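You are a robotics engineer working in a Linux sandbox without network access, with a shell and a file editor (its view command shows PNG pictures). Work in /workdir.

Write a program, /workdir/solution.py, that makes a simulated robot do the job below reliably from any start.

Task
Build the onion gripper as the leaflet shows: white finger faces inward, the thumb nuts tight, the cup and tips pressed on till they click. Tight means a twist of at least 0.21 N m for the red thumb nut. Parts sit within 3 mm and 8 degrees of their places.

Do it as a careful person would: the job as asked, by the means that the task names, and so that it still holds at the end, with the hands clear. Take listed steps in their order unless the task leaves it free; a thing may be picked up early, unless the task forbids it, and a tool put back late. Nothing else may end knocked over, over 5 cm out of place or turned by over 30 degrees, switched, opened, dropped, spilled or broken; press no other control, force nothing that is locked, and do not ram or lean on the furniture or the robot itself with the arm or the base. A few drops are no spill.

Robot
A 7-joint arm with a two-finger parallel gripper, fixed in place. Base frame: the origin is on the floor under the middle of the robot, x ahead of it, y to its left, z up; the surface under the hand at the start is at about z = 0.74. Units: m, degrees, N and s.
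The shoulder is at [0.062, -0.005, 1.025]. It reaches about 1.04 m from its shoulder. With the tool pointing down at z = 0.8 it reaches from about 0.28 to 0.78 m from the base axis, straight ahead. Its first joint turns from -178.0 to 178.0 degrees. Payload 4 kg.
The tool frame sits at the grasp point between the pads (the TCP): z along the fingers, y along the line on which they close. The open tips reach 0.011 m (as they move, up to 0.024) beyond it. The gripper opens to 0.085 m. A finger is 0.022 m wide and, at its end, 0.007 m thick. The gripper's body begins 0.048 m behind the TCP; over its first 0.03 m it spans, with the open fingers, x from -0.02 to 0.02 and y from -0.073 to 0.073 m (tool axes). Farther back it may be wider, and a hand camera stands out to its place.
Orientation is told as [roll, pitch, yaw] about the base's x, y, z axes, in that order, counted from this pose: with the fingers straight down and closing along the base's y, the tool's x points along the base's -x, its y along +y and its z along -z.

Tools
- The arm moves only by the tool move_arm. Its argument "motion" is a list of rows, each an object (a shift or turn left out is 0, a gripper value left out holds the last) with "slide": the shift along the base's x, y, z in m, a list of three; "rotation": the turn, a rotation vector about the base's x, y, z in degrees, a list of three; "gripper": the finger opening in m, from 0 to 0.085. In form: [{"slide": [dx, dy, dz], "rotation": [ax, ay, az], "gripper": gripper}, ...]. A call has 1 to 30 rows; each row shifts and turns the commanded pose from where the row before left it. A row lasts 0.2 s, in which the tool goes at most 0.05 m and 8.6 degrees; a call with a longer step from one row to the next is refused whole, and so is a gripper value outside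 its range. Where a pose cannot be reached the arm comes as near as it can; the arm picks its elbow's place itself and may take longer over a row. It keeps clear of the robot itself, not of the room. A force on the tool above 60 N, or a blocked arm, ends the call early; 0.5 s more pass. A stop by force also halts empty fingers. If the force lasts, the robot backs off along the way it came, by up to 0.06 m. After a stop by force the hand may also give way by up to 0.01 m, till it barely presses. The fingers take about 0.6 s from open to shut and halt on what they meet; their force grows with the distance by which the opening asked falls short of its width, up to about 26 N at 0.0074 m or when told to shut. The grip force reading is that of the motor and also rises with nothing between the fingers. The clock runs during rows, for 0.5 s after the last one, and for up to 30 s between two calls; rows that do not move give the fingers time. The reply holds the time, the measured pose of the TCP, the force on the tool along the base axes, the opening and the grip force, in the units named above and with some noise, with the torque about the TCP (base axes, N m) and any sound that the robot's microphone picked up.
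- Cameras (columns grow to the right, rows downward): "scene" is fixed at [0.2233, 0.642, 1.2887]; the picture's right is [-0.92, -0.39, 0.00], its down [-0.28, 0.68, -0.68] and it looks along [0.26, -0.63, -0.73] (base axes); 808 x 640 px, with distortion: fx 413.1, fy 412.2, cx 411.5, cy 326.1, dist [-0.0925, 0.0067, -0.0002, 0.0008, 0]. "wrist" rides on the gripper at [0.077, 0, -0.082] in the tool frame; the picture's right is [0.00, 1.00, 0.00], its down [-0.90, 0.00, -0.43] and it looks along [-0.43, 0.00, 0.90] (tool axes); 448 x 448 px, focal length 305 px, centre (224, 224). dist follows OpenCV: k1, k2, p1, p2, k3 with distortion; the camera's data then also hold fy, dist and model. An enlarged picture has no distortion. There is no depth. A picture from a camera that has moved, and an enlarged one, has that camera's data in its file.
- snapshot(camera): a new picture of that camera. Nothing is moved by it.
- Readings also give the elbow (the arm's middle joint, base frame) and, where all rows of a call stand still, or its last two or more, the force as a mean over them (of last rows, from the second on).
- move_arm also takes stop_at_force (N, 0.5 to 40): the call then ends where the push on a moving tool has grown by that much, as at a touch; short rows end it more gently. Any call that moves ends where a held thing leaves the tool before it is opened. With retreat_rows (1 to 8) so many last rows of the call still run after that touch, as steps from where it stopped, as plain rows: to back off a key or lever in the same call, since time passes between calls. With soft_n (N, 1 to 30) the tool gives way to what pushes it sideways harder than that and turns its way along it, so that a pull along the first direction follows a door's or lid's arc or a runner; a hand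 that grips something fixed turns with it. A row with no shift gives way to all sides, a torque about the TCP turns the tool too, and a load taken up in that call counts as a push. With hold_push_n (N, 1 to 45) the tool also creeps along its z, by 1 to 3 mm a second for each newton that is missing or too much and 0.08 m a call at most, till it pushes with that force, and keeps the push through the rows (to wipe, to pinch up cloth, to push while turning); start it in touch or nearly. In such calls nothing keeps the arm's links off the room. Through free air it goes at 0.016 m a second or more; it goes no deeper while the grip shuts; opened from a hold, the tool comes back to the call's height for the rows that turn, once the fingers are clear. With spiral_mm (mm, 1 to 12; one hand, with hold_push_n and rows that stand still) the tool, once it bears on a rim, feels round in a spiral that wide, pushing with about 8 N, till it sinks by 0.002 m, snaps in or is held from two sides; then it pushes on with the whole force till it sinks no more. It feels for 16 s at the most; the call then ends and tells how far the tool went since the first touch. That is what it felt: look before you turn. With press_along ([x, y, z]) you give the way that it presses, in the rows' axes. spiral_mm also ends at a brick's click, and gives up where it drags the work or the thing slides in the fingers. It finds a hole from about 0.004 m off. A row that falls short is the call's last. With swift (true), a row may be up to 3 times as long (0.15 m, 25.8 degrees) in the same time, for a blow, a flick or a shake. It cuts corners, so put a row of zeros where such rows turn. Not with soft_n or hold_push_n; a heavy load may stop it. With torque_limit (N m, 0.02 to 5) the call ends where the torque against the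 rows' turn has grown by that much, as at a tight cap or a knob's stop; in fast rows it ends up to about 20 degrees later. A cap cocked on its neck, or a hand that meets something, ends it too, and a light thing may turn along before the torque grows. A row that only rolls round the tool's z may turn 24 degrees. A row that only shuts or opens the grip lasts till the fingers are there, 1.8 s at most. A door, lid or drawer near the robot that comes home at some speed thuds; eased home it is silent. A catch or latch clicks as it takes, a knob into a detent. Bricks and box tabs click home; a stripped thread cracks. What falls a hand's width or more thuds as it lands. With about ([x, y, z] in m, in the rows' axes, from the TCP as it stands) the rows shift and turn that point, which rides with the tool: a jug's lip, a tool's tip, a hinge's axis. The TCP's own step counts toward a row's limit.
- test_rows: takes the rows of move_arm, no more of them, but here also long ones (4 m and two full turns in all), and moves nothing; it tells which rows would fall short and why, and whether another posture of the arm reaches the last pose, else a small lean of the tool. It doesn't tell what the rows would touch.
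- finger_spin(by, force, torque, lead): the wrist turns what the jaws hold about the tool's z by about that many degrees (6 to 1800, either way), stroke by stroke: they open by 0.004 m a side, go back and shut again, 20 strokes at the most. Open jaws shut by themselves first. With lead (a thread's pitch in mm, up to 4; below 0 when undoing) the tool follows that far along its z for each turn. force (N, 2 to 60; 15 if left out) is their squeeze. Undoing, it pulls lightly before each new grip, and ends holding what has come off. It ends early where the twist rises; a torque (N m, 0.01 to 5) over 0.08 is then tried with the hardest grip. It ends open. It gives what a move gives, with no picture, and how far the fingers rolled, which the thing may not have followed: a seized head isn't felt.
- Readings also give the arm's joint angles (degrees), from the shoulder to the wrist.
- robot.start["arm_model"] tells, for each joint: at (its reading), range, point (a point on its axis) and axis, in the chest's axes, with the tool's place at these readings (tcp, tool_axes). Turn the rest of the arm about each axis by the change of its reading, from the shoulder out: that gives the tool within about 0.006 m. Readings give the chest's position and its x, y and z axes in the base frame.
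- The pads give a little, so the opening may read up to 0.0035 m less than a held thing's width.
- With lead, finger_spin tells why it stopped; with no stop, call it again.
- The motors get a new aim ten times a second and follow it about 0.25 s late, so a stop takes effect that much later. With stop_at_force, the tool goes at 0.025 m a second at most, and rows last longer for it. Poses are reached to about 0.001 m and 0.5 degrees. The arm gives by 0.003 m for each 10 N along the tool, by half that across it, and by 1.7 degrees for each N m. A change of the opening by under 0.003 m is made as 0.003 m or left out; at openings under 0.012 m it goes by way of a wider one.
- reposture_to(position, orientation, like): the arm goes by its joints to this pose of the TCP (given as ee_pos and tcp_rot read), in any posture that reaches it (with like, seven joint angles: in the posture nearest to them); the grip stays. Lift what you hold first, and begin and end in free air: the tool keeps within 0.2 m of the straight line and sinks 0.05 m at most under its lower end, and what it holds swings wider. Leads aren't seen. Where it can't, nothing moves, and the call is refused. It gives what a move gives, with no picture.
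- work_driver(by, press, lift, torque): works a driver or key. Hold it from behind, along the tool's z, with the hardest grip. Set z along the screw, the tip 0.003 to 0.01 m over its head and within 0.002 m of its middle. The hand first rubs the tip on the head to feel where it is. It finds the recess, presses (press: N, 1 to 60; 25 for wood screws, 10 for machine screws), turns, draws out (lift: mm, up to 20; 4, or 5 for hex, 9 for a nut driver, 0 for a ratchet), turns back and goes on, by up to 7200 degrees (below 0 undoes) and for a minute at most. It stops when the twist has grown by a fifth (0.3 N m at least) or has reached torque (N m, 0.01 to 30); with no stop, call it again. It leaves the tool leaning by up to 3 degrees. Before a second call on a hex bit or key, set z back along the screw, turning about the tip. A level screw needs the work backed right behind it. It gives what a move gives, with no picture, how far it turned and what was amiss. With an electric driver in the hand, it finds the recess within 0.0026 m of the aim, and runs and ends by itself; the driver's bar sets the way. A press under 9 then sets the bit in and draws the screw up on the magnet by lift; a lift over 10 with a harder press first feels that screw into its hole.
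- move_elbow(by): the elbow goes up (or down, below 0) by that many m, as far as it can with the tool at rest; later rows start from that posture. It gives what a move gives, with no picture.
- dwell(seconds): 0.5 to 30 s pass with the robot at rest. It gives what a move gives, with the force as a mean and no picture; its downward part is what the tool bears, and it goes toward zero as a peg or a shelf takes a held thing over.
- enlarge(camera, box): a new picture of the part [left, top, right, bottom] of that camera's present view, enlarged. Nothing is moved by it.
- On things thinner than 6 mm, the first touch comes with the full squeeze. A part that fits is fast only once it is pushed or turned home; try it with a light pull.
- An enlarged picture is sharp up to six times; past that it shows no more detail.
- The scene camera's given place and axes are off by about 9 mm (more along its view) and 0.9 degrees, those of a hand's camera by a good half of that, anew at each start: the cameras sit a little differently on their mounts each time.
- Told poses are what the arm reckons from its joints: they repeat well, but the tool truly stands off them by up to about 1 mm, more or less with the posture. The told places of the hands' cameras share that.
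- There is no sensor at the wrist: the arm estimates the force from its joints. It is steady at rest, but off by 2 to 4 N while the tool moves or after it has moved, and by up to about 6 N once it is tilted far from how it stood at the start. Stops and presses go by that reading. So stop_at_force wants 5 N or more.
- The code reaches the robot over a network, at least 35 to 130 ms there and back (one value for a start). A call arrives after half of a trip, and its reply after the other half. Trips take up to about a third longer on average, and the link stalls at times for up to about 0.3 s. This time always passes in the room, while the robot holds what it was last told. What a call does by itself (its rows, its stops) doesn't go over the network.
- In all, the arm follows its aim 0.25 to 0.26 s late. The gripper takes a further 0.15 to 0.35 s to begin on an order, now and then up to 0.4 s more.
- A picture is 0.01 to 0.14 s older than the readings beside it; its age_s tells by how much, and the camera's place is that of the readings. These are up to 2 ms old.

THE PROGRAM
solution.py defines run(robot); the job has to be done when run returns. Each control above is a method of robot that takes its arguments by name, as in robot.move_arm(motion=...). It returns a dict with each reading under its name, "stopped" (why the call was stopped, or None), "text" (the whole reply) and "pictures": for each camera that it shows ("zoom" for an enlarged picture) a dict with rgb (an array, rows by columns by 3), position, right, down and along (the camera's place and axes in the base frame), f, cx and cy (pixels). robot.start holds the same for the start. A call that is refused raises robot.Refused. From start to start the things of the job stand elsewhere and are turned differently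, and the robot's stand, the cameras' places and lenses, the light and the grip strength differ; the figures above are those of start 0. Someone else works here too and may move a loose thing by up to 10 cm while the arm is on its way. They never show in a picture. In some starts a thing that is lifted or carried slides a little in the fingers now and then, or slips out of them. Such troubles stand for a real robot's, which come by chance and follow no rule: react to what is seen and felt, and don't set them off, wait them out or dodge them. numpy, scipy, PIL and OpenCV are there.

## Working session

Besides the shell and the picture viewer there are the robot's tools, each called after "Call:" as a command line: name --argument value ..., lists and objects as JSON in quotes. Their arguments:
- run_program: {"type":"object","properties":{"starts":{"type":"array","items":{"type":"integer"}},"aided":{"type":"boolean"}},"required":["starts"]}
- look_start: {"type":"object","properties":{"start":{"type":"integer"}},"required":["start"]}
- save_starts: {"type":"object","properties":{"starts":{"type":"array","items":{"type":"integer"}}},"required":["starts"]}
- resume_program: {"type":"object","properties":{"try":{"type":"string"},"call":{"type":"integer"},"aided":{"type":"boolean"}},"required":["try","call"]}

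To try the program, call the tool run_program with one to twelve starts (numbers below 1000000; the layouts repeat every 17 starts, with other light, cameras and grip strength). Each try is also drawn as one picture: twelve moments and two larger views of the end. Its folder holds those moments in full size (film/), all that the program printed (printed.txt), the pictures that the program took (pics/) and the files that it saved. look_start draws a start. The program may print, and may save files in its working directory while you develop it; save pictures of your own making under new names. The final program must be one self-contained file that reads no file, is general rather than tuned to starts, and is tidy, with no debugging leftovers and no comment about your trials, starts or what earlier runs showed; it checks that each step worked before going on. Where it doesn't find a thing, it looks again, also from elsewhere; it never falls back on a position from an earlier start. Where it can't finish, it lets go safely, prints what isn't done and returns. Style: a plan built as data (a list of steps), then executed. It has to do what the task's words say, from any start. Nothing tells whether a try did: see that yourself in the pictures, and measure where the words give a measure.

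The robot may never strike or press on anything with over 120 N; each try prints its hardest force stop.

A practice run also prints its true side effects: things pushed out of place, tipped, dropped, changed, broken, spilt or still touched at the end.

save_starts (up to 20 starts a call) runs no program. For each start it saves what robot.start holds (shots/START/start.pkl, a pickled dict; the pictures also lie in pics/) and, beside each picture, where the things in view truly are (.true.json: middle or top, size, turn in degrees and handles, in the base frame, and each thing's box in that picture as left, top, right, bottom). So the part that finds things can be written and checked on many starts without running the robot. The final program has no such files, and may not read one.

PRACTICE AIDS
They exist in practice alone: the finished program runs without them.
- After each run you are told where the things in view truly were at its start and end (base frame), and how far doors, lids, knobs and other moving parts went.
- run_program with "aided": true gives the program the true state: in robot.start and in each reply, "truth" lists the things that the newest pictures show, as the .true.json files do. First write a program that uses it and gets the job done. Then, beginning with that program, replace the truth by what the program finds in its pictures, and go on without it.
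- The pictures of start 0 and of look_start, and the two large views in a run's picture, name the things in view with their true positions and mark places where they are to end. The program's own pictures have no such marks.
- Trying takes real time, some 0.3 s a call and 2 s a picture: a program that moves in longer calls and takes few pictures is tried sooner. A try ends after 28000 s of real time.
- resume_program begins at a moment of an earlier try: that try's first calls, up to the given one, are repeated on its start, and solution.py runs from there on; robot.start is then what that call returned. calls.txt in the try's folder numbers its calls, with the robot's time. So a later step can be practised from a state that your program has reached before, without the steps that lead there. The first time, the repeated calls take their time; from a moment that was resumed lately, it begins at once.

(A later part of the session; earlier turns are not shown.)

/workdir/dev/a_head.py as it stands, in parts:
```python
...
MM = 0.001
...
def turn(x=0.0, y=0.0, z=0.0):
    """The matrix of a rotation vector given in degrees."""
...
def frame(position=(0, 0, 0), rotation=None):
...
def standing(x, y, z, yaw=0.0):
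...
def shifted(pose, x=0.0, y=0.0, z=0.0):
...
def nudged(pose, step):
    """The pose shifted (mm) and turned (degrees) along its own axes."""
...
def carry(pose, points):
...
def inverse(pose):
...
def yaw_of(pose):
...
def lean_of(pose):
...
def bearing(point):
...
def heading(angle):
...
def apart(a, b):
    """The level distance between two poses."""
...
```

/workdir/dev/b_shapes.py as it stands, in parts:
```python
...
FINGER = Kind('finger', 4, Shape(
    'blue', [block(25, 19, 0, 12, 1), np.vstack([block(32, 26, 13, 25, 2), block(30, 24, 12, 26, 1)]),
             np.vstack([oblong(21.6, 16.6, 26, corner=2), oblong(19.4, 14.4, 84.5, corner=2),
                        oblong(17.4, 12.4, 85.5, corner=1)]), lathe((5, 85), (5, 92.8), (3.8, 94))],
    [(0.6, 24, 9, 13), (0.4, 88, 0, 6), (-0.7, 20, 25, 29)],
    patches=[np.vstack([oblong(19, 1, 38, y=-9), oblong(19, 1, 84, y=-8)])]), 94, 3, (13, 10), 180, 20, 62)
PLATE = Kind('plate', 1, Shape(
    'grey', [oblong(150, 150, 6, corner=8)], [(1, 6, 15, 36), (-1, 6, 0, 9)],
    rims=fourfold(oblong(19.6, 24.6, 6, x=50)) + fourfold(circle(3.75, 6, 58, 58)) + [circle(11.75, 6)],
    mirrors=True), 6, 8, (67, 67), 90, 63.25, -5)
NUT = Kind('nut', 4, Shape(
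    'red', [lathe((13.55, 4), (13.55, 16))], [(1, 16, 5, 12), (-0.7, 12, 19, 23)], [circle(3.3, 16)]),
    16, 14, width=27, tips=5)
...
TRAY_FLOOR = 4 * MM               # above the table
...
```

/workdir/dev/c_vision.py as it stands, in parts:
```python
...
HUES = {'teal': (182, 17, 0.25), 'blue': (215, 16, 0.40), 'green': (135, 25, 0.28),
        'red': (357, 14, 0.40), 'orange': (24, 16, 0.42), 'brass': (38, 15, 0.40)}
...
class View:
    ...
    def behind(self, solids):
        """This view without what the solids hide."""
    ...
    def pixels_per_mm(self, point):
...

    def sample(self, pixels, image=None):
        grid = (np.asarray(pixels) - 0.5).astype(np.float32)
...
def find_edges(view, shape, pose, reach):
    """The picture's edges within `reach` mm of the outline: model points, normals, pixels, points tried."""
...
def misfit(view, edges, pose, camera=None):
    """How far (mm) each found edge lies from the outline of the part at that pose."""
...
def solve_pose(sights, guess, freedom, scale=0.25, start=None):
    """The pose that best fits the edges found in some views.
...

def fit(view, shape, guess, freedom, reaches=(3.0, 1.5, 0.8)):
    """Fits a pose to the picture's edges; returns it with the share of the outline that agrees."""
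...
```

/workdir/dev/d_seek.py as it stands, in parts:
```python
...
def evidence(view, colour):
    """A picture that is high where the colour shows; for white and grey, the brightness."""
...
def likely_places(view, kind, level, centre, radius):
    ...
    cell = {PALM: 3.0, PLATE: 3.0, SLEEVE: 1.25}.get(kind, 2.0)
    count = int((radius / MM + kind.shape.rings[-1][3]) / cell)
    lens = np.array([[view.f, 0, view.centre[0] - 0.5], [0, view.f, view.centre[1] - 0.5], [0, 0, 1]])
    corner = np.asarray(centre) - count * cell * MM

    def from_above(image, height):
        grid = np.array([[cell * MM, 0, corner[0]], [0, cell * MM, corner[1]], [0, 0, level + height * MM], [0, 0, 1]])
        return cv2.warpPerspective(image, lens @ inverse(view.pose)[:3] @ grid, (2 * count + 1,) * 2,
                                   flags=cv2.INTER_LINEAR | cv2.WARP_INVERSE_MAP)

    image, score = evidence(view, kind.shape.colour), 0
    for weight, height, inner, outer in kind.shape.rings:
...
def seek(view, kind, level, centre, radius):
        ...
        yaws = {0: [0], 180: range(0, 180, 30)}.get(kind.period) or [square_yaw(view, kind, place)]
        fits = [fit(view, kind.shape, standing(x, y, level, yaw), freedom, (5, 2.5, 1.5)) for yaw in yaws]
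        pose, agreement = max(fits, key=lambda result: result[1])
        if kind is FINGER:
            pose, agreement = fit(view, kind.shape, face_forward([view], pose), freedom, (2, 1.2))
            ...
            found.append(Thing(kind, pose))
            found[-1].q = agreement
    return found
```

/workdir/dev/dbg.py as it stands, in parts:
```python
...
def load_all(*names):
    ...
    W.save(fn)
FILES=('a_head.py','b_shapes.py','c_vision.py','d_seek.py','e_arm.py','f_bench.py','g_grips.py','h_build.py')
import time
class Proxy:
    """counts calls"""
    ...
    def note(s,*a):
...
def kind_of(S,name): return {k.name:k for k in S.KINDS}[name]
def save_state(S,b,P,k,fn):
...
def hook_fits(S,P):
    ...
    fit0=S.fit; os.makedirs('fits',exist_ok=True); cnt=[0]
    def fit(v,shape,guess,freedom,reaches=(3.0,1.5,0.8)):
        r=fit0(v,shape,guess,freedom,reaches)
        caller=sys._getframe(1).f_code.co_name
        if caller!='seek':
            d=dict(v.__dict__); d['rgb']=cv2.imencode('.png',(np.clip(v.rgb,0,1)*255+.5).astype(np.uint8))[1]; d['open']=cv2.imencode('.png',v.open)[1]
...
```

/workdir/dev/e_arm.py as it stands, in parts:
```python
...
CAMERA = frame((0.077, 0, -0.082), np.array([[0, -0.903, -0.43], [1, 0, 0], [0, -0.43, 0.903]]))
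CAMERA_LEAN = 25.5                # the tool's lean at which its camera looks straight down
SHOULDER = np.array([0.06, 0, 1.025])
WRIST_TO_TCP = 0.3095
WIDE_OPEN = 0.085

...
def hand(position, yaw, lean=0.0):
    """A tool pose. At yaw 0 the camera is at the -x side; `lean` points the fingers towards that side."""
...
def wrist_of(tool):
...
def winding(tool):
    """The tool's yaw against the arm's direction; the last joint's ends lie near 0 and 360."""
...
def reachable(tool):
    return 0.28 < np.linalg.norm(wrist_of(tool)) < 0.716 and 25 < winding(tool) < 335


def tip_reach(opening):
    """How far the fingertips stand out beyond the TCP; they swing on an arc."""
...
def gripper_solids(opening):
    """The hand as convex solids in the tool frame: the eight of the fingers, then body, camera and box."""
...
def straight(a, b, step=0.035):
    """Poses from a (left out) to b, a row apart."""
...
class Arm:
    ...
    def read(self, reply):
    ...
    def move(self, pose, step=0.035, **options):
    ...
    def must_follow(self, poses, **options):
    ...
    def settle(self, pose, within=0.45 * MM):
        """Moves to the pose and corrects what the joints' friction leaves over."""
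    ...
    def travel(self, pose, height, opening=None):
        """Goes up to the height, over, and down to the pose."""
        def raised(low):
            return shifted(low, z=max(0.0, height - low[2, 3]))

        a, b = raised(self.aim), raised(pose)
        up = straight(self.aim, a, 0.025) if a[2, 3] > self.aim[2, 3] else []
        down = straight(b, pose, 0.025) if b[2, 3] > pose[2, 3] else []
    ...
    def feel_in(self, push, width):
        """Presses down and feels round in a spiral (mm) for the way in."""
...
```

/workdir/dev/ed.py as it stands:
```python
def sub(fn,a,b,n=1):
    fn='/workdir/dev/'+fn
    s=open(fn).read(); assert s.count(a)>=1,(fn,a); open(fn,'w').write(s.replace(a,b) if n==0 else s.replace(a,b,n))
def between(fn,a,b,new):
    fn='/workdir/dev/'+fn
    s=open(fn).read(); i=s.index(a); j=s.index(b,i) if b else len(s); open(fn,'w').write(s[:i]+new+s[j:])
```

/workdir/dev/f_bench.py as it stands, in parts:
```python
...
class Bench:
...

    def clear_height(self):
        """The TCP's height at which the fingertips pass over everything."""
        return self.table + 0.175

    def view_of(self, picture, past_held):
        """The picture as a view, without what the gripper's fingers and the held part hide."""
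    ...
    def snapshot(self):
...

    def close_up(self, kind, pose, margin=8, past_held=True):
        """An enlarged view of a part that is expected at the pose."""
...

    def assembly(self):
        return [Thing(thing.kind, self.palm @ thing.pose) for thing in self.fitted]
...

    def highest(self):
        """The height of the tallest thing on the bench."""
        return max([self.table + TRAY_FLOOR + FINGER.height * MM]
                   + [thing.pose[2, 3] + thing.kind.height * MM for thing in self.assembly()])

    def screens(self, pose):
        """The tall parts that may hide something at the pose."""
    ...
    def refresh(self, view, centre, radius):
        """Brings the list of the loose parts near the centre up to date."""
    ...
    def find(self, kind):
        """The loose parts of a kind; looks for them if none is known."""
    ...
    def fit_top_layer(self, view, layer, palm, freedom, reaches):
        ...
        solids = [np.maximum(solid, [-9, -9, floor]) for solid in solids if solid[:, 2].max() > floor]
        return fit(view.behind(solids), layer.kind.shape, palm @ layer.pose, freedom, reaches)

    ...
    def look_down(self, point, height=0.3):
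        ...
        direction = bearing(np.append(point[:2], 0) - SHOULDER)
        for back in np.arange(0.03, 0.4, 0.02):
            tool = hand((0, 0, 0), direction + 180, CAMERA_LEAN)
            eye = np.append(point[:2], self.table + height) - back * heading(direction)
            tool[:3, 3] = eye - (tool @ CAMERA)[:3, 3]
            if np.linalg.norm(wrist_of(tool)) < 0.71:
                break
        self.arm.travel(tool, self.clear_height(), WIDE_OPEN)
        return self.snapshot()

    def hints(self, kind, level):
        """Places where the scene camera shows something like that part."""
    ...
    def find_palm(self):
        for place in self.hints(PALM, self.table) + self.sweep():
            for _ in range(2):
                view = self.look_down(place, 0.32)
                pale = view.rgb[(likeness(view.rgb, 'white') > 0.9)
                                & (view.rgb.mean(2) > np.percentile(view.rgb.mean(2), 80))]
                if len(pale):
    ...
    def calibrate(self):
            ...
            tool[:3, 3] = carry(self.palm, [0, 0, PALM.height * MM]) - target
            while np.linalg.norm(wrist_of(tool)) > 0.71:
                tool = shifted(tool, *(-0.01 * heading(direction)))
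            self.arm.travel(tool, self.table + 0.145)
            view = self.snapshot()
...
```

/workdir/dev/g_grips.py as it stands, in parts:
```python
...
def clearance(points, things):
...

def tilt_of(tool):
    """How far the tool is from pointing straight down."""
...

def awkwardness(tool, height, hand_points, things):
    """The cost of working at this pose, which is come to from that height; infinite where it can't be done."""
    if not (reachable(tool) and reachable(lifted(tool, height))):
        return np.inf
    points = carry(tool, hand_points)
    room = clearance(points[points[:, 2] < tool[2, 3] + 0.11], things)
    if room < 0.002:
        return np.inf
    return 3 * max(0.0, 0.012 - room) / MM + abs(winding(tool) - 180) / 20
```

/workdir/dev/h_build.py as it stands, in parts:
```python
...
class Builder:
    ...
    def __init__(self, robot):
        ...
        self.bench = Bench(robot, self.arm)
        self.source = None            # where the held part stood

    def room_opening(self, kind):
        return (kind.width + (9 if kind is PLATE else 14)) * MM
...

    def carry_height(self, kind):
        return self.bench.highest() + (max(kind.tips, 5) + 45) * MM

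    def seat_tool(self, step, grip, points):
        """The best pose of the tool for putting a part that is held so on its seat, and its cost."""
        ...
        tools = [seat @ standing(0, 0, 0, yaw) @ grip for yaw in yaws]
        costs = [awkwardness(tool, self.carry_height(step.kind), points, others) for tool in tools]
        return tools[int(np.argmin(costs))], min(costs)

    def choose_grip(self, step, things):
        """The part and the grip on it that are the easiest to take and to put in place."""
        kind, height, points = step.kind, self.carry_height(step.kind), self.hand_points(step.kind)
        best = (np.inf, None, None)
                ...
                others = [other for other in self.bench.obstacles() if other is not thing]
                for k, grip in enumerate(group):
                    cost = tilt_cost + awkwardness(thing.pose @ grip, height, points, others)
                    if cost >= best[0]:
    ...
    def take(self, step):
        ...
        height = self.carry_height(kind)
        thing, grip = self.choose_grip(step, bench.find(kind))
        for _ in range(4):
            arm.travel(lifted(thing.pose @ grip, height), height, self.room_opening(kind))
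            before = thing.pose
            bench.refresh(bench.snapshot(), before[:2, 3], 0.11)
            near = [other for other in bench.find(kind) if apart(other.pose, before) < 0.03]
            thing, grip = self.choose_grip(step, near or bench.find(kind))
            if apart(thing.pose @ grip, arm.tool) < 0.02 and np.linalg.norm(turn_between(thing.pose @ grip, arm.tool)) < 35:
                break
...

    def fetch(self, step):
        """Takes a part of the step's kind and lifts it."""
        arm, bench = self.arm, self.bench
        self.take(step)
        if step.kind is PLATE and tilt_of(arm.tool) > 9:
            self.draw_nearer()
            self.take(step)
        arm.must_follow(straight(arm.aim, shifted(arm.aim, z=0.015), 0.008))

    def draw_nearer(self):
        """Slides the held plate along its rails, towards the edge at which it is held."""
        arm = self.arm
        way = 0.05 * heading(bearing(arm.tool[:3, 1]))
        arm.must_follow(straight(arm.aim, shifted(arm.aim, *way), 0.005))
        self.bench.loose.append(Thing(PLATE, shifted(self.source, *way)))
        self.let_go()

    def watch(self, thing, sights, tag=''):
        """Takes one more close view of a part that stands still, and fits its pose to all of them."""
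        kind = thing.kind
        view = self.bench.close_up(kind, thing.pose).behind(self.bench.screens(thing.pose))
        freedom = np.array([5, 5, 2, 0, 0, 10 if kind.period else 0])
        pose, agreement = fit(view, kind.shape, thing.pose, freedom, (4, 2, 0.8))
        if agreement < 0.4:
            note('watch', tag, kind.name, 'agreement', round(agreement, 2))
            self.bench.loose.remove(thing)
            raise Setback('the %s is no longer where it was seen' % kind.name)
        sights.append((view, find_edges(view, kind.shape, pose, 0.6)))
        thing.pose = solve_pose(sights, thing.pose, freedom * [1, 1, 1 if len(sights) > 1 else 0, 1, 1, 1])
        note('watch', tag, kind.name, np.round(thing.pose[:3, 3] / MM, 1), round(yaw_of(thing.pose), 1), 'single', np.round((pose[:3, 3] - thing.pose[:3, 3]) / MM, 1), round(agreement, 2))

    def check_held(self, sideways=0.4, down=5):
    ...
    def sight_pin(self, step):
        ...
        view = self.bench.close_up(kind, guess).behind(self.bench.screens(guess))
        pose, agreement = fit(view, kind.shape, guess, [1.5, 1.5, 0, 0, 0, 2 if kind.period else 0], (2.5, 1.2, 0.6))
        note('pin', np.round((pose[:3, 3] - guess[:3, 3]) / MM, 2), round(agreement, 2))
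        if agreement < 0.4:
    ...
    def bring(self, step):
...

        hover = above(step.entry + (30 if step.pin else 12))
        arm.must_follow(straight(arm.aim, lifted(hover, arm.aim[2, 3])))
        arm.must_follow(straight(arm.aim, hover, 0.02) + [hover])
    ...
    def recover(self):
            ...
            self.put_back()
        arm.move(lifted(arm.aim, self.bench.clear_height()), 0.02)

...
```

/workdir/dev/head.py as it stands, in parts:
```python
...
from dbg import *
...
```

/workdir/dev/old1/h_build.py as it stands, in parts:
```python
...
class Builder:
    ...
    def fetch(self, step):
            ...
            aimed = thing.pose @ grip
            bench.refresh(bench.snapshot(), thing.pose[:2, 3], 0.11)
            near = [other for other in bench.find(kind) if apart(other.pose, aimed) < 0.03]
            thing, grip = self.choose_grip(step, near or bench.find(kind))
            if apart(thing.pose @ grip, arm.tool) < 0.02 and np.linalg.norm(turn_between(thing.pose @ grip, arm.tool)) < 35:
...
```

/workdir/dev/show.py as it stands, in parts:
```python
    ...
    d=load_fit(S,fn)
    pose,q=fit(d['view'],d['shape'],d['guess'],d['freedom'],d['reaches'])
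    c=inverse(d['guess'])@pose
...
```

```bash
cd /workdir/dev; mkdir -p old2; cp [a-h]_*.py old2/; python - <<'E'
from ed import *
# vision: best of several starts
s=open('c_vision.py').read()
s+='''

def best_fit(view, shape, guesses, freedom, reaches):
    return max((fit(view, shape, guess, freedom, reaches) for guess in guesses), key=lambda result: result[1])
'''
open('c_vision.py','w').write(s)
sub('d_seek.py','''        fits = [fit(view, kind.shape, standing(x, y, level, yaw), freedom, (5, 2.5, 1.5)) for yaw in yaws]
        pose, agreement = max(fits, key=lambda result: result[1])
''','''        pose, agreement = best_fit(view, kind.shape, [standing(x, y, level, yaw) for yaw in yaws], freedom, (5, 2.5, 1.5))
''')
sub('d_seek.py',"            found[-1].q = agreement\n","")
# arm
sub('e_arm.py',"WIDE_OPEN = 0.085","REACH = 0.716                     # from the shoulder to the wrist\nWIDE_OPEN = 0.085")
sub('e_arm.py','''    return 0.28 < np.linalg.norm(wrist_of(tool)) < 0.716 and 25 < winding(tool) < 335
''','''    return 0.28 < np.linalg.norm(wrist_of(tool)) < REACH and 25 < winding(tool) < 335


def within_reach(tool):
    """The pose, drawn towards the robot as far as the arm's length asks."""
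    wrist = wrist_of(tool)
    excess = np.linalg.norm(wrist[:2]) - np.sqrt(REACH ** 2 - wrist[2] ** 2)
    return shifted(tool, *(-max(0.0, excess) * heading(bearing(wrist))))


def lifted(tool, height):
    return within_reach(shifted(tool, z=height - tool[2, 3])) if height > tool[2, 3] else tool


def tilt_of(tool):
    """How far the tool is from pointing straight down."""
    return 180 - lean_of(tool)
''')
sub('e_arm.py','''        def raised(low):
            return shifted(low, z=max(0.0, height - low[2, 3]))

        a, b = raised(self.aim), raised(pose)
''','''        a, b = lifted(self.aim, height), lifted(pose, height)
''')
between('g_grips.py','def tilt_of','','''def awkwardness(tool, height, hand_points, things):
    """The cost of working at this pose, which is come to from that height; infinite where it can't be done."""
    if not (reachable(tool) and reachable(shifted(tool, z=0.035))):
        return np.inf
    points = carry(tool, hand_points)
    room = clearance(points[points[:, 2] < tool[2, 3] + 0.11], things)
    if room < 0.002:
        return np.inf
    return (3 * max(0.0, 0.012 - room) + 0.6 * apart(lifted(tool, height), tool)) / MM + abs(winding(tool) - 180) / 20
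''')
# bench
between('f_bench.py','        for back in np.arange(0.03','        return self.snapshot()\n\n    def hints','''        tool = hand((0, 0, 0), direction + 180, CAMERA_LEAN)
        eye = np.append(point[:2], self.table + height) - 0.03 * heading(direction)
        tool[:3, 3] = eye - (tool @ CAMERA)[:3, 3]
        self.arm.travel(within_reach(tool), self.carry_height(), None if self.arm.held else WIDE_OPEN)
''')
sub('f_bench.py','''            while np.linalg.norm(wrist_of(tool)) > 0.71:
                tool = shifted(tool, *(-0.01 * heading(direction)))
            self.arm.travel(tool, self.table + 0.145)''','''            self.arm.travel(within_reach(tool), self.table + 0.145)''')
sub('f_bench.py','''    def clear_height(self):
        """The TCP's height at which the fingertips pass over everything."""
        return self.table + 0.175

''','')
sub('f_bench.py','''    def highest(self):
        """The height of the tallest thing on the bench."""
        return max([self.table + TRAY_FLOOR + FINGER.height * MM]
                   + [thing.pose[2, 3] + thing.kind.height * MM for thing in self.assembly()])
''','''    def carry_height(self, kind=None):
        """The TCP's height at which the hand passes over everything, with the part that it holds or will hold."""
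        kind = kind or (self.arm.held and self.arm.held.kind)
        tallest = max([self.table + TRAY_FLOOR + FINGER.height * MM]
                      + [thing.pose[2, 3] + thing.kind.height * MM for thing in self.assembly()])
        return tallest + (max(kind.tips if kind else 0, 5) + 45) * MM
''')
sub('h_build.py','''    def carry_height(self, kind):
        return self.bench.highest() + (max(kind.tips, 5) + 45) * MM

''','')
sub('h_build.py','self.carry_height(','self.bench.carry_height(',0)
sub('h_build.py','self.bench.clear_height()','self.bench.carry_height()',0)
sub('h_build.py','''    def choose_grip(self, step, things):
        """The part and the grip on it that are the easiest to take and to put in place."""
''','''    def choose_grip(self, step, near=None):
        """The part and the grip on it that are the easiest to take and to put in place; rather one near that pose."""
        things = self.bench.find(step.kind)
''')
sub('h_build.py','''                for k, grip in enumerate(group):
                    cost = tilt_cost + awk''','''                detour = 15 if near is not None and apart(thing.pose, near) > 0.03 else 0
                for k, grip in enumerate(group):
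                    cost = tilt_cost + detour + awk''')
sub('h_build.py',"self.choose_grip(step, bench.find(kind))\n        for","self.choose_grip(step)\n        for")
sub('h_build.py','''            before = thing.pose
            bench.refresh(bench.snapshot(), before[:2, 3], 0.11)
            near = [other for other in bench.find(kind) if apart(other.pose, before) < 0.03]
            thing, grip = self.choose_grip(step, near or bench.find(kind))
            if apart(thing.pose @ grip, arm.tool) < 0.02 and''','''            bench.refresh(bench.snapshot(), thing.pose[:2, 3], 0.11)
            thing, grip = self.choose_grip(step, thing.pose)
            if apart(lifted(thing.pose @ grip, height), arm.tool) < 0.02 and''')
between('h_build.py','    def fetch(self','    def watch(','''    def fetch(self, step):
        """Takes a part of the step's kind and lifts it."""
        arm = self.arm
        if step.kind is PLATE and not self.drawn:
            self.draw_nearer(self.bench.find(PLATE)[0])
        self.take(step)
        arm.must_follow(straight(arm.aim, shifted(arm.aim, z=0.015), 0.008))

    def draw_nearer(self, plate):
        """If the plate lies too far off, hooks the shut fingers into a window and draws it along its rails."""
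        arm, bench = self.arm, self.bench
        if any(reachable(shifted(plate.pose @ plate_grip(yaw, 0, 4), z=0.035)) for yaw in range(0, 360, 90)):
            return
        row = np.mean([nut.pose[:3, 3] for nut in bench.find(NUT)], 0)
        way = 90 * round(bearing(carry(inverse(plate.pose), row)) / 90)
        if heading(yaw_of(plate.pose) + way) @ (SHOULDER - plate.pose[:3, 3]) < 0:
            way += 180
        hook = hand((0.054, 0, 0.001), 0, 25) @ frame((0.011, 0, -tip_reach(0)))
        hook = standing(0, 0, 0, way) @ hook
        arm.travel(shifted(plate.pose @ hook, z=0.07), bench.carry_height(), WIDE_OPEN)
        self.watch(plate, [])
        arm.grip(0.0)
        arm.settle(shifted(plate.pose @ hook, z=0.012))
        pull = heading(yaw_of(plate.pose) + way)
        self.drawn = (arm.move(plate.pose @ hook, 0.003, stop_at_force=7)
                      and arm.move(shifted(arm.aim, *(0.055 * pull)), 0.005, stop_at_force=15))
        arm.move(arm.aim @ frame((0, 0, -0.03)), 0.01)
        bench.refresh(bench.look_down(plate.pose[:2, 3]), plate.pose[:2, 3], 0.22)
        note('drawn', self.drawn, bench.find(PLATE)[0].pose[:3, 3])

''')
sub('h_build.py',"        self.source = None            # where the held part stood\n","        self.source = None            # where the held part stood\n        self.drawn = False            # whether the plate has been drawn along its rails\n")
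sub('h_build.py','''        pose, agreement = fit(view, kind.shape, guess, [1.5, 1.5, 0, 0, 0, 2 if kind.period else 0], (2.5, 1.2, 0.6))
''','''        guesses = [nudged(guess, [x, y, 0, 0, 0, 0]) for x, y in ((0, 0), (2, 0), (-2, 0), (0, 2), (0, -2))]
        pose, agreement = best_fit(view, kind.shape, guesses, [1.5, 1.5, 0, 0, 0, 2 if kind.period else 0], (2, 1, 0.6))
''')
sub('h_build.py','''        hover = above(step.entry + (30 if step.pin else 12))
''','''        hover = above(step.entry + 12) @ frame((0, 0, -0.022 if step.pin else 0))
''')
sub('h_build.py','''        for _ in range(2):
            if self.gap_to(seat) < gap + 3:
                return
            arm.feel_in(8, 2)''','''        for width in (2, 4):
            if self.gap_to(seat) < gap + 3:
                return
            arm.feel_in(8, width)''')
E
python - <<'E'
import sys; sys.path.insert(0,'/workdir/dev')
from dbg import *
S=load_all(*FILES)
from sol import *
h=hand((0.054,0,0.001),0,25)@frame((0.011,0,-tip_reach(0)))
p=carry(h,np.vstack(gripper_solids(0)[:1])); print(np.round(p[np.argsort(p[:,2])][:4]*1000,1))
E
```

```text
[[54.   0.   1. ]
 [54.   7.   1. ]
 [34.1  7.  10.3]
 [34.1  0.  10.3]]
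```

```bash
cd /workdir; cat > solution.py <<'E'
exec(open('/workdir/dev/head.py').read())
def run(robot):
    P=Proxy(robot); S.note=P.note; b=Builder(P); P.builder=b; arm,bench=b.arm,b.bench
    bench.find_palm(); bench.calibrate()
    for i,k in enumerate([1,1,1,10,10,10,15,15,14,0,5,5]):
        st=PLAN[k]
        try:
            b.fetch(st)
            top=lifted(arm.aim,bench.carry_height())
            way=bench.palm[:2,3]-top[:2,3]; way*=0.03/np.linalg.norm(way)
            arm.must_follow(straight(arm.aim,shifted(top,*way),0.03))
            arm.held=None; arm.grip(0.05); p=arm.tool[:2,3].copy()
            P.note('DROP',st.name,p)
            v=bench.look_down(p); P.note('look',P.n)
            Image.fromarray((np.clip(v.rgb,0,1)*255).astype(np.uint8)).save('drop%02d.png'%i)
            bench.refresh(v,p,0.2)
            save_state(S,b,P,k,'drop%02d.pkl'%i)
        except Setback as e:
            P.note('SETBACK',e); b.recover()
E
```

```text
(no output)
```

Call:
run_program --starts '[0,7,14]'

```text
start 0: the program ran to its end; ended at 245 s after 226 calls; force stops 0; side effects: none; picture: runs/023_start0/film.png
truly, at the start (base frame, m): gripper palm middle [0.466, 0.235, 0.774], turned -60.0 degrees; bellows finger middle [0.314, 0.528, 0.791], turned 67.0 degrees; bellows finger middle [0.218, 0.472, 0.791], turned -65.0 degrees; bellows finger middle [0.34, 0.473, 0.791], turned -40.0 degrees; bellows finger middle [0.387, 0.433, 0.791], turned -40.0 degrees; spacer sleeve middle [0.551, 0.111, 0.751], turned -45.0 degrees; spacer sleeve middle [0.595, 0.067, 0.751], turned -45.0 degrees; spacer sleeve middle [0.622, 0.039, 0.751], turned -150.0 degrees; spacer sleeve middle [0.683, -0.021, 0.751], turned -45.0 degrees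; suction stem middle [0.301, 0.589, 0.771], turned -46.0 degrees; clamp plate middle [0.705, 0.133, 0.761], turned -45.0 degrees; red thumb nut middle [0.511, 0.069, 0.752], turned -45.0 degrees; finger tip middle [0.276, 0.455, 0.756], turned 131.0 degrees; red thumb nut middle [0.554, 0.026, 0.752], turned -45.0 degrees; finger tip middle [0.194, 0.52, 0.756], turned -85.0 degrees; red thumb nut middle [0.598, -0.018, 0.752], turned -45.0 degrees
truly, at the end (base frame, m): gripper palm middle [0.466, 0.235, 0.774], turned -60.0 degrees; bellows finger middle [0.313, 0.525, 0.791], turned 83.0 degrees; bellows finger middle [0.218, 0.472, 0.791], turned -65.0 degrees; bellows finger middle [0.353, 0.448, 0.791], turned -40.0 degrees; bellows finger middle [0.387, 0.426, 0.755], turned -63.0 degrees; spacer sleeve middle [0.551, 0.111, 0.751], turned -45.0 degrees; spacer sleeve middle [0.595, 0.067, 0.751], turned -45.0 degrees; spacer sleeve middle [0.622, 0.039, 0.751], turned -150.0 degrees; spacer sleeve middle [0.645, 0.025, 0.751], turned -2.0 degrees; suction stem middle [0.368, 0.625, 0.754], turned -83.0 degrees; clamp plate middle [0.705, 0.133, 0.761], turned -45.0 degrees; finger tip middle [0.276, 0.455, 0.756], turned 131.0 degrees; red thumb nut middle [0.554, 0.026, 0.752], turned -45.0 degrees; finger tip middle [0.194, 0.52, 0.756], turned -85.0 degrees; red thumb nut middle [0.584, 0.009, 0.752], turned -45.0 degrees; finger tip middle [0.303, 0.404, 0.755], turned 14.0 degrees

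start 7: the program ran to its end; ended at 252 s after 233 calls; force stops 0; side effects: none; picture: runs/023_start7/film.png
truly, at the start (base frame, m): gripper palm middle [0.515, 0.166, 0.774], turned 78.0 degrees; bellows finger middle [0.366, 0.493, 0.791], turned -144.0 degrees; bellows finger middle [0.3, 0.446, 0.791], turned -59.0 degrees; bellows finger middle [0.455, 0.43, 0.791], turned -45.0 degrees; bellows finger middle [0.499, 0.386, 0.791], turned -45.0 degrees; spacer sleeve middle [0.658, 0.075, 0.751], turned -45.0 degrees; spacer sleeve middle [0.701, 0.031, 0.751], turned -45.0 degrees; spacer sleeve middle [0.745, -0.012, 0.751], turned -45.0 degrees; spacer sleeve middle [0.816, -0.066, 0.751], turned -55.0 degrees; suction stem middle [0.347, 0.406, 0.775], turned 152.0 degrees; clamp plate middle [0.811, 0.097, 0.761], turned -45.0 degrees; red thumb nut middle [0.617, 0.034, 0.752], turned -45.0 degrees; finger tip middle [0.268, 0.418, 0.756], turned -45.0 degrees; red thumb nut middle [0.66, -0.01, 0.752], turned -45.0 degrees; finger tip middle [0.296, 0.386, 0.756], turned -150.0 degrees; red thumb nut middle [0.704, -0.053, 0.752], turned -45.0 degrees
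truly, at the end (base frame, m): gripper palm middle [0.515, 0.166, 0.774], turned 78.0 degrees; bellows finger middle [0.366, 0.493, 0.791], turned -144.0 degrees; bellows finger middle [0.318, 0.421, 0.791], turned -59.0 degrees; bellows finger middle [0.46, 0.4, 0.791], turned -46.0 degrees; bellows finger middle [0.499, 0.386, 0.791], turned -45.0 degrees; spacer sleeve middle [0.631, 0.091, 0.751], turned -48.0 degrees; spacer sleeve middle [0.701, 0.031, 0.751], turned -45.0 degrees; spacer sleeve middle [0.721, 0.006, 0.751], turned -45.0 degrees; spacer sleeve middle [0.816, -0.066, 0.751], turned -55.0 degrees; suction stem middle [0.363, 0.382, 0.775], turned 155.0 degrees; clamp plate middle [0.811, 0.097, 0.761], turned -45.0 degrees; red thumb nut middle [0.702, -0.016, 0.752], turned 36.0 degrees; finger tip middle [0.268, 0.418, 0.756], turned -45.0 degrees; red thumb nut middle [0.614, 0.187, 0.748], turned -174.0 degrees; finger tip middle [0.296, 0.386, 0.756], turned -150.0 degrees; red thumb nut middle [0.706, -0.056, 0.752], turned -55.0 degrees

start 14: the program ran to its end; ended at 255 s after 241 calls; force stops 0; side effects: none; picture: runs/023_start14/film.png
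truly, at the start (base frame, m): gripper palm middle [0.458, -0.229, 0.774], turned -98.0 degrees; bellows finger middle [0.572, 0.104, 0.791], turned -80.0 degrees; bellows finger middle [0.545, 0.052, 0.791], turned -90.0 degrees; bellows finger middle [0.545, -0.01, 0.791], turned -90.0 degrees; bellows finger middle [0.544, -0.072, 0.791], turned -90.0 degrees; suction stem middle [0.47, 0.127, 0.775], turned -143.0 degrees; clamp plate middle [0.542, -0.505, 0.761], turned -90.0 degrees; red thumb nut middle [0.36, -0.412, 0.752], turned -90.0 degrees; finger tip middle [0.396, 0.055, 0.756], turned 177.0 degrees; red thumb nut middle [0.36, -0.474, 0.752], turned -90.0 degrees; finger tip middle [0.463, 0.067, 0.756], turned 111.0 degrees; red thumb nut middle [0.36, -0.536, 0.752], turned -90.0 degrees; finger tip middle [0.405, -0.009, 0.756], turned -90.0 degrees; red thumb nut middle [0.36, -0.598, 0.752], turned -90.0 degrees; finger tip middle [0.404, -0.071, 0.756], turned -90.0 degrees; suction cup middle [0.473, -0.028, 0.759], turned -90.0 degrees
truly, at the end (base frame, m): gripper palm middle [0.458, -0.229, 0.774], turned -98.0 degrees; bellows finger middle [0.583, 0.129, 0.759], turned -9.0 degrees; bellows finger middle [0.487, 0.06, 0.755], turned -100.0 degrees; bellows finger middle [0.535, -0.039, 0.791], turned -90.0 degrees; bellows finger middle [0.544, -0.072, 0.791], turned -90.0 degrees; suction stem middle [0.469, 0.096, 0.775], turned -163.0 degrees; clamp plate middle [0.542, -0.505, 0.761], turned -90.0 degrees; red thumb nut middle [0.36, -0.412, 0.752], turned -90.0 degrees; finger tip middle [0.396, 0.055, 0.756], turned 177.0 degrees; red thumb nut middle [0.36, -0.474, 0.752], turned -90.0 degrees; finger tip middle [0.461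, 0.038, 0.756], turned 106.0 degrees; red thumb nut middle [0.368, -0.506, 0.752], turned -90.0 degrees; finger tip middle [0.405, -0.009, 0.756], turned -90.0 degrees; red thumb nut middle [0.376, -0.54, 0.752], turned -87.0 degrees; finger tip middle [0.394, -0.045, 0.755], turned -159.0 degrees; suction cup middle [0.47, -0.058, 0.759], turned -103.0 degrees
```

```bash
cd /workdir; python mont.py pics/a.png 6 runs/023_start0/drop*.png runs/023_start7/drop*.png; python -c "
from PIL import Image
im=Image.open('/workdir/pics/a.png'); print(im.size); im.resize((im.width*3//4,im.height*3//4)).save('/workdir/pics/a.png')"; grep -h "DROP\|SETB\|look " runs/023_start*/notes.txt | cut -c1-70 | paste - - | head -40
```

```text
(2688, 1792)
[28 40s] SETBACK the sleeve is no longer where it was seen	[55 71s] DROP sleeve 1 [0.6644 0.0018]
[57 72s] look 57	[71 87s] DROP sleeve 1 [0.6454 0.025 ]
[74 90s] look 74	[88 104s] DROP nut 1 [0.5847 0.0086]
[90 105s] look 90	[104 119s] DROP nut 1 [ 0.6283 -0.0357]
[106 120s] look 106	[120 133s] DROP nut 1 [0.5036 0.0987]
[122 135s] look 122	[139 154s] DROP tip 1 [0.2756 0.3512]
[141 156s] look 141	[157 172s] DROP tip 1 [0.3009 0.3357]
[159 175s] look 159	[173 192s] DROP cup [0.329  0.3855]
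[175 194s] look 175	[190 209s] DROP stem [0.3155 0.5617]
[192 211s] look 192	[207 226s] DROP finger 1 [0.3993 0.4064]
[209 227s] look 209	[224 243s] DROP finger 1 [0.3547 0.4478]
[226 245s] look 226	[47 65s] DROP sleeve 1 [ 0.4246 -0.383 ]
[49 66s] look 49	[67 82s] DROP sleeve 1 [ 0.4308 -0.3544]
[69 84s] look 69	[83 98s] DROP sleeve 1 [ 0.4217 -0.5059]
[86 100s] look 86	[100 113s] DROP nut 1 [ 0.3693 -0.5083]
[103 116s] look 103	[118 130s] DROP nut 1 [ 0.3682 -0.5693]
[121 132s] look 121	[135 146s] DROP nut 1 [ 0.3766 -0.5405]
[138 148s] look 138	[152 163s] DROP tip 1 [ 0.414  -0.0995]
[154 165s] look 154	[172 183s] DROP tip 1 [0.4631 0.0361]
[174 185s] look 174	[188 200s] DROP cup [ 0.4706 -0.0586]
[190 202s] look 190	[205 219s] DROP stem [0.4692 0.0963]
[207 220s] look 207	[222 236s] DROP finger 1 [0.5628 0.0757]
[224 238s] look 224	[239 253s] DROP finger 1 [ 0.5336 -0.0376]
[241 255s] look 241	[40 49s] DROP sleeve 1 [0.7202 0.0061]
[43 52s] look 43	[57 65s] DROP sleeve 1 [0.6314 0.0914]
[59 67s] look 59	[66 75s] SETBACK the hand met something beside the sleeve
[81 90s] DROP nut 1 [0.6409 0.0138]	[83 91s] look 83
[97 106s] DROP nut 1 [0.598  0.0606]	[100 108s] look 100
[116 124s] DROP nut 1 [0.6285 0.1029]	[119 126s] look 119
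[137 146s] DROP tip 1 [0.3765 0.3083]	[139 147s] look 139
[159 174s] DROP tip 1 [0.4208 0.2653]	[161 177s] look 161
[175 193s] DROP cup [0.4304 0.3387]	[177 194s] look 177
[193 212s] DROP stem [0.3628 0.3818]	[195 214s] look 195
[210 230s] DROP finger 1 [0.4605 0.4007]	[212 231s] look 212
[231 250s] DROP finger 1 [0.3178 0.4217]	[233 252s] look 233
```

View /workdir/pics/a.png

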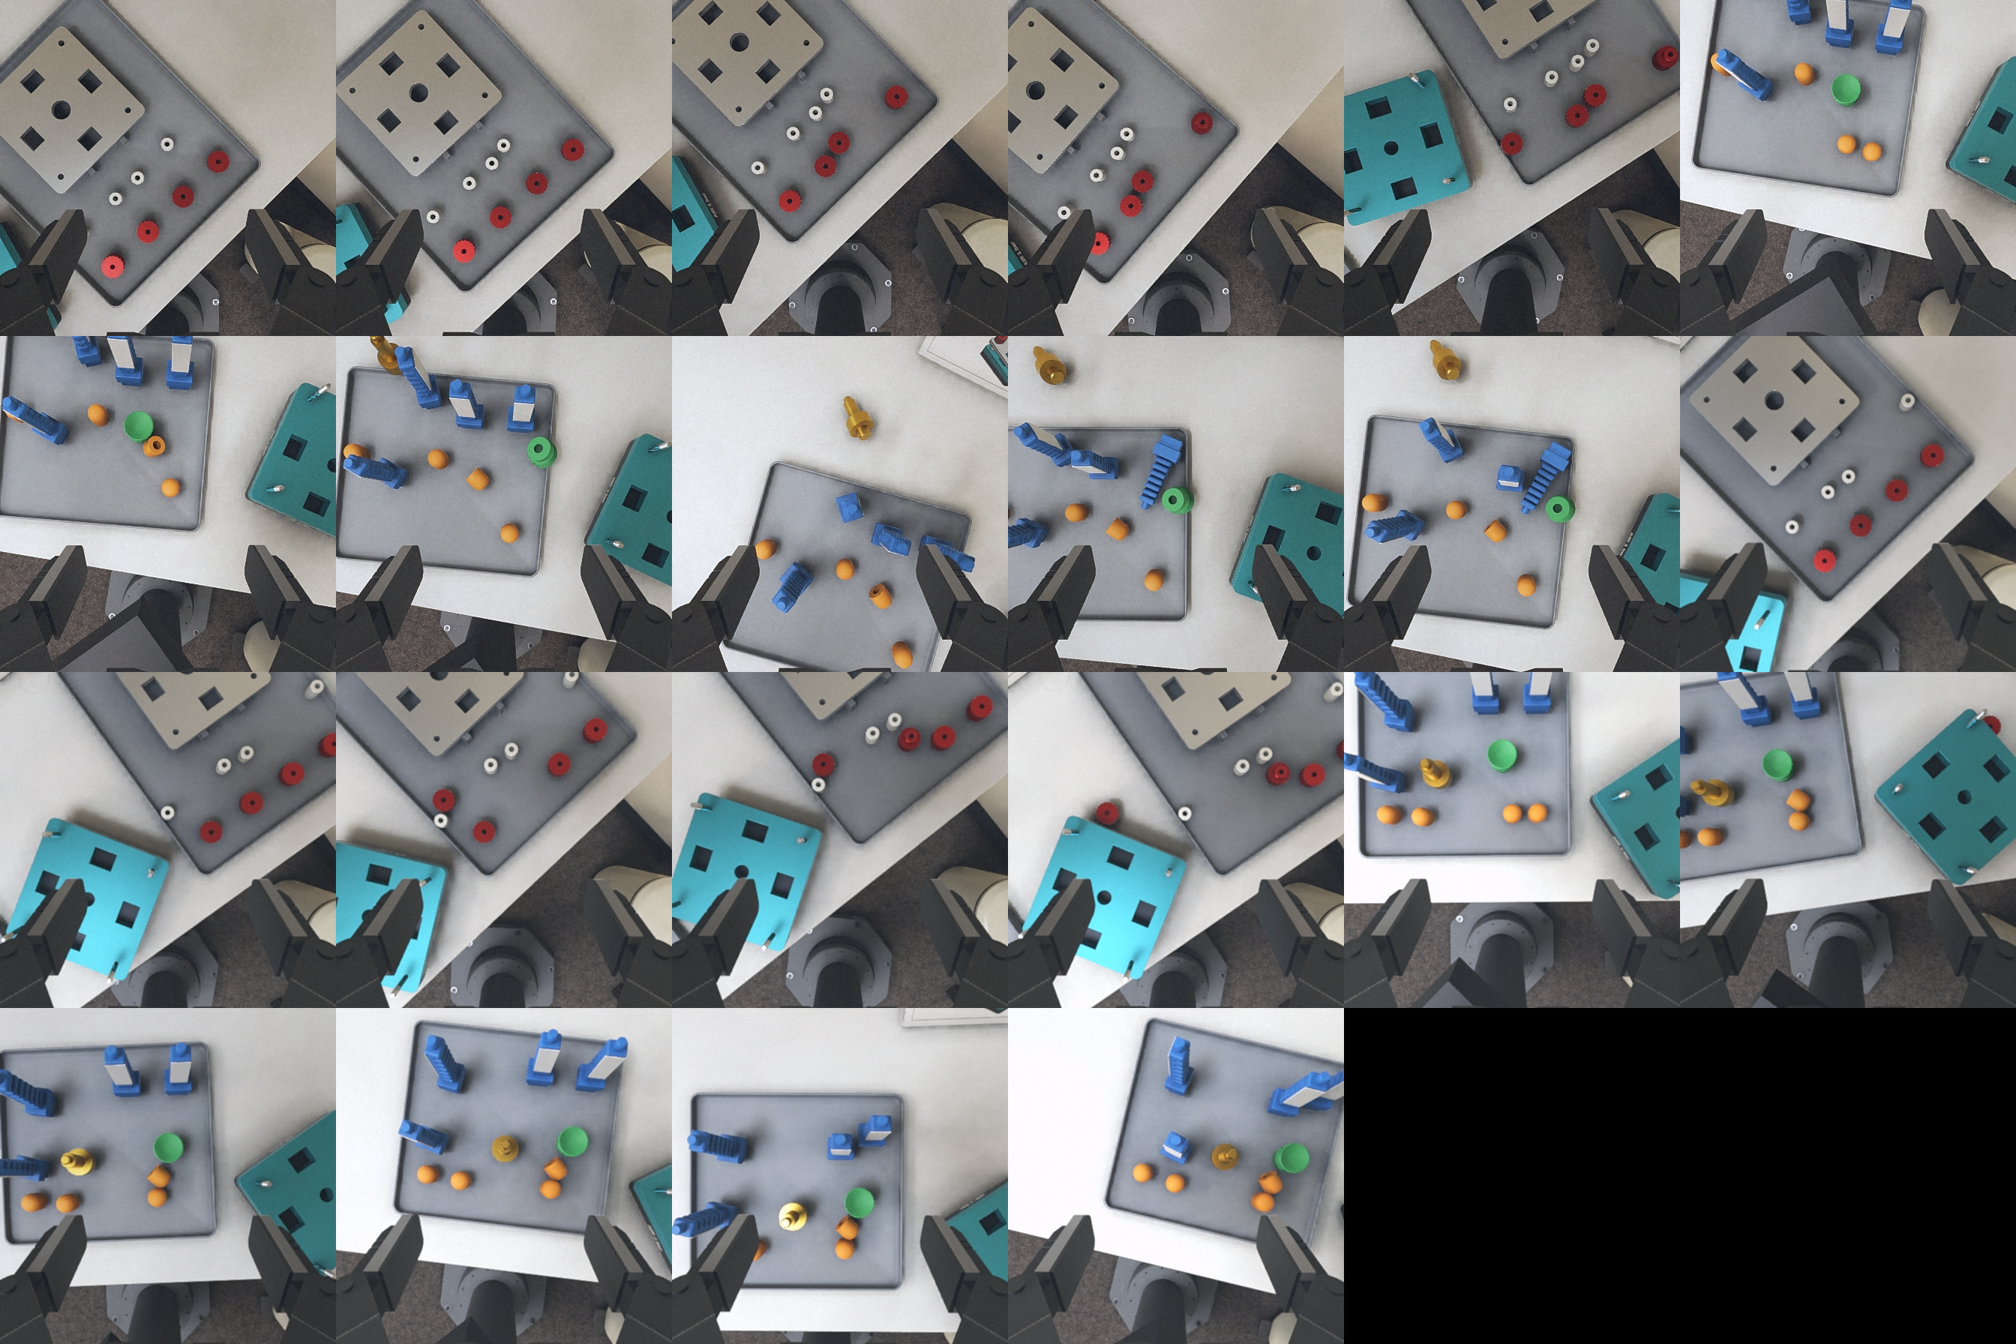

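```bash
cd /workdir/dev; python - <<'E'
from ed import *
between('c_vision.py','def fit(view','','''def fit(views, shape, guess, freedom, reaches=(3.0, 1.5, 0.8)):
    """Fits a pose to the pictures' edges; returns it with the share of the outline that agrees."""
    pose = guess
    for reach in reaches:
        sights = [(view, find_edges(view, shape, pose, reach)) for view in views]
        if sum(len(edges[0]) for _, edges in sights) < 12:
            return guess, 0.0
        pose = solve_pose(sights, guess, freedom, reach / 3, pose)
    agreeing = sum(np.sum(np.abs(misfit(view, edges, pose)) < max(0.5, 1 / view.pixels_per_mm(pose[:3, 3])))
                   for view, edges in sights)
    return pose, agreeing / sum(edges[3] for _, edges in sights)


def best_fit(views, shape, guesses, freedom, reaches):
    return max((fit(views, shape, guess, freedom, reaches) for guess in guesses), key=lambda result: result[1])
''')
import re
for fn in ('d_seek.py','f_bench.py','h_build.py'):
    s=open(fn).read()
    s=s.replace('fit(view, ','fit([view], ').replace('fit(view.behind(solids), ','fit([view.behind(solids)], ')
    open(fn,'w').write(s)
sub('dbg.py','''    def fit(v,shape,guess,freedom,reaches=(3.0,1.5,0.8)):
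        r=fit0(v,shape,guess,freedom,reaches)
        caller=sys._getframe(1).f_code.co_name
        if caller!='seek':''','''    def fit(vs,shape,guess,freedom,reaches=(3.0,1.5,0.8)):
        r=fit0(vs,shape,guess,freedom,reaches); v=vs[0]
        caller=sys._getframe(1).f_code.co_name
        if caller=='<genexpr>' and sys._getframe(3).f_code.co_name=='sight_pin' and getattr(P,'pin_n',0)!=P.n: caller='sight_pin'; P.pin_n=P.n
        if caller not in('seek','<genexpr>','<listcomp>') and len(vs)==1:''')
sub('show.py',"fit(d['view'],","fit([d['view']],")
# from_above as a View method
between('d_seek.py','    count = int((radius / MM + kind','    image, score =','''    count = int((radius / MM + kind.shape.rings[-1][3]) / cell)
    corner = np.asarray(centre) - count * cell * MM

    def from_above(image, height):
        return view.from_above(image, np.append(corner, level + height * MM), cell, 2 * count + 1)

''')
sub('c_vision.py','''    def sample(self''','''    def from_above(self, image, corner, cell, count):
        """The image as a map of count by count level cells (mm), which begins at the corner."""
        lens = np.array([[self.f, 0, self.centre[0] - 0.5], [0, self.f, self.centre[1] - 0.5], [0, 0, 1]])
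        grid = np.column_stack([[cell * MM, 0, 0, 0], [0, cell * MM, 0, 0], np.append(corner, 1)])
        return cv2.warpPerspective(image, lens @ inverse(self.pose)[:3] @ grid, (count, count),
                                   flags=cv2.INTER_LINEAR | cv2.WARP_INVERSE_MAP)

    def sample(self''')
s=open('d_seek.py').read().rstrip('\n')+'''


def resting(kind, rotation, middle, level):
    """The part's pose with that rotation, its middle over the point and its lowest point on the level."""
    lowest = (np.vstack(kind.shape.solids) @ rotation[2]).min()
    return frame(np.append(middle - rotation[:2, 2] * kind.height * MM / 2, level - lowest), rotation)


def middle_of(kind, pose):
    return carry(pose, [0, 0, kind.height * MM / 2])


def lying_guesses(view, kind, level, centre, radius):
    """For each way that the part may lie, the pose near the centre that covers its colour best, with a score."""
    cell, span = 1.5, int((kind.height / 2 + 24) / 1.5)
    count = int(radius / MM / cell) + span
    corner = np.append(centre - count * cell * MM, level + 0.012)
    image = evidence(view, kind.shape.colour)
    shown = view.from_above(view.open.astype(np.float32), corner, cell, 2 * count + 1)
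    image = view.from_above(image, corner, cell, 2 * count + 1) * shown
    within = np.hypot(*(np.indices(image.shape) - count)) * cell * MM < radius
    lying = [turn(z=yaw) @ turn(y=90) @ turn(z=roll)
             for roll in ((0, 90) if kind.period else (0,)) for yaw in range(0, 360, 15)]
    upright = [turn(z=yaw) for yaw in range(0, kind.period or 1, 30)] + [turn(y=180)]
    guesses = []
    for rotation in lying + upright:
        stamp = np.zeros((2 * span + 1,) * 2, np.uint8)
        for solid in kind.shape.solids:
            corners = carry(resting(kind, rotation, np.zeros(2), 0), solid)[:, :2] / MM / cell + span
            cv2.fillConvexPoly(stamp, cv2.convexHull(np.round(corners).astype(np.int32)), 1)
        round_it = cv2.dilate(stamp, np.ones((11, 11))) - cv2.dilate(stamp, np.ones((5, 5)))
        inside, outside = (cv2.filter2D(image, -1, part / part.sum()) for part in (stamp, round_it))
        if kind.shape.colour not in HUES:
            seen = cv2.filter2D(shown, -1, round_it / round_it.sum())
            outside = np.where(seen > 0.5, outside / (seen + 1e-6), 1)
        score = (inside - outside) * within
        row, column = np.unravel_index(score.argmax(), score.shape)
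        guesses.append((score.max(), resting(kind, rotation, corner[:2] + np.array([column, row]) * cell * MM, level)))
    return sorted(guesses, key=lambda guess: -guess[0])

'''
open('d_seek.py','w').write(s)
between('f_bench.py','    def close_up(','    def assembly','''    def zoom(self, points, margin, past_held=True):
        """An enlarged view of the points, with a margin in mm."""
        local = carry(inverse(self.arm.tool @ CAMERA @ self.mount), points)
        pixels = 305 * local[:, :2] / local[:, 2:] + 224
        low, high = pixels.min(0), pixels.max(0)
        half = np.clip((high - low).max() / 2 + margin * MM * 305 / local[:, 2].min(), 38, 224)
        middle = np.clip((low + high) / 2, half, 448 - half)
        box = [int(v) for v in (*(middle - half), *(middle + half))]
        return self.view_of(self.robot.enlarge(camera='wrist', box=box)['pictures']['zoom'], past_held)

    def close_up(self, kind, pose, margin=8, past_held=True):
        """An enlarged view of a part that is expected at the pose."""
        points = np.vstack(kind.shape.solids)
        points[:, 2] = np.maximum(points[:, 2], kind.shape.above * MM)
        return self.zoom(carry(pose, points), margin, past_held)

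    def views_round(self, kind, pose):
        """Close views of a part from three sides."""
        middle, views = middle_of(kind, pose), []
        for wind in (90, 180, 270):
            yaw = bearing(middle - SHOULDER) + wind
            tool = hand(np.append(middle[:2], self.carry_height()) + 0.03 * heading(yaw), yaw)
            self.arm.travel(within_reach(tool), self.carry_height())
            views.append(self.close_up(kind, pose, 16).behind(self.screens(pose)))
        return views

''')
E
cat > ../solution.py <<'E'
exec(open('/workdir/dev/head.py').read())
import json
def run(robot):
    cfg=eval(open('/workdir/dev/cfg.txt').read())
    P,b,arm,bench,note=begin(robot,cfg['state'])
    out=[]
    for name,x,y in cfg['places']:
        kind=kind_of(S,name); c=np.array([x,y])
        wide=bench.look_down(c)
        G=lying_guesses(wide,kind,bench.table+TRAY_FLOOR,c,0.025)
        note(name,[(round(float(s),2),round(lean_of(p)),round(bearing(p[:3,2]))) for s,p in G[:4]],middle_of(kind,G[0][1]))
        bench.loose=[t for t in bench.loose if np.linalg.norm(t.pose[:2,3]-c)>0.015]
        vs=bench.views_round(kind,G[0][1])
        out.append((name,c,wide.__dict__,[v.__dict__ for v in vs],[(t.kind.name,t.pose) for t in bench.loose],bench.table))
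    pickle.dump(out,open('views.pkl','wb'))
E
python - <<'E'
import sys; sys.path.insert(0,'/workdir/dev')
from dbg import *
S=load_all(*FILES)
from sol import *
import glob
for s in (0,7,14):
    d=pickle.load(open(sorted(glob.glob('/workdir/runs/023_start%d/drop*.pkl'%s))[-1],'rb')); print(s,d['n'],[(n,np.round(p[:2,3],3).tolist()) for n,p in d['loose']])
E
```

```text
0 226 [('tip', [0.297, 0.326]), ('tip', [0.304, 0.403]), ('tip', [0.276, 0.455]), ('tip', [0.195, 0.52]), ('cup', [0.384, 0.386]), ('finger', [0.218, 0.471]), ('finger', [0.354, 0.448]), ('finger', [0.314, 0.524]), ('nut', [0.504, 0.098]), ('nut', [0.555, 0.026]), ('nut', [0.585, 0.009]), ('sleeve', [0.596, 0.067]), ('sleeve', [0.623, 0.039]), ('sleeve', [0.552, 0.111]), ('sleeve', [0.646, 0.025]), ('nut', [0.653, -0.07]), ('plate', [0.706, 0.133])]
7 233 [('tip', [0.295, 0.386]), ('tip', [0.267, 0.418]), ('tip', [0.377, 0.308]), ('cup', [0.43, 0.339]), ('finger', [0.318, 0.421]), ('finger', [0.365, 0.493]), ('finger', [0.46, 0.4]), ('stem', [0.363, 0.382]), ('finger', [0.498, 0.386]), ('nut', [0.706, -0.057]), ('nut', [0.613, 0.186]), ('nut', [0.7, -0.014]), ('sleeve', [0.63, 0.091]), ('sleeve', [0.701, 0.031]), ('sleeve', [0.721, 0.006]), ('nut', [0.748, -0.098]), ('sleeve', [0.816, -0.067]), ('plate', [0.81, 0.097])]
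14 241 [('tip', [0.461, 0.039]), ('tip', [0.405, -0.009]), ('tip', [0.396, 0.055]), ('tip', [0.463, 0.106]), ('cup', [0.471, -0.059]), ('finger', [0.535, -0.039]), ('finger', [0.545, -0.071]), ('stem', [0.469, 0.097]), ('finger', [0.577, 0.098]), ('nut', [0.361, -0.412]), ('nut', [0.377, -0.54]), ('nut', [0.361, -0.474]), ('nut', [0.369, -0.506]), ('plate', [0.542, -0.505]), ('sleeve', [0.419, -0.474]), ('sleeve', [0.423, -0.506]), ('sleeve', [0.426, -0.627])]
```

```bash
cd /workdir; echo "{'state':'/workdir/runs/023_start0/drop11.pkl','places':[('stem',0.368,0.625),('finger',0.387,0.426),('tip',0.303,0.404),('cup',0.384,0.386),('tip',0.297,0.326),('nut',0.653,-0.07),('nut',0.585,0.009),('sleeve',0.646,0.025),('finger',0.354,0.448)]}" > dev/cfg.txt
```

```text
(no output)
```

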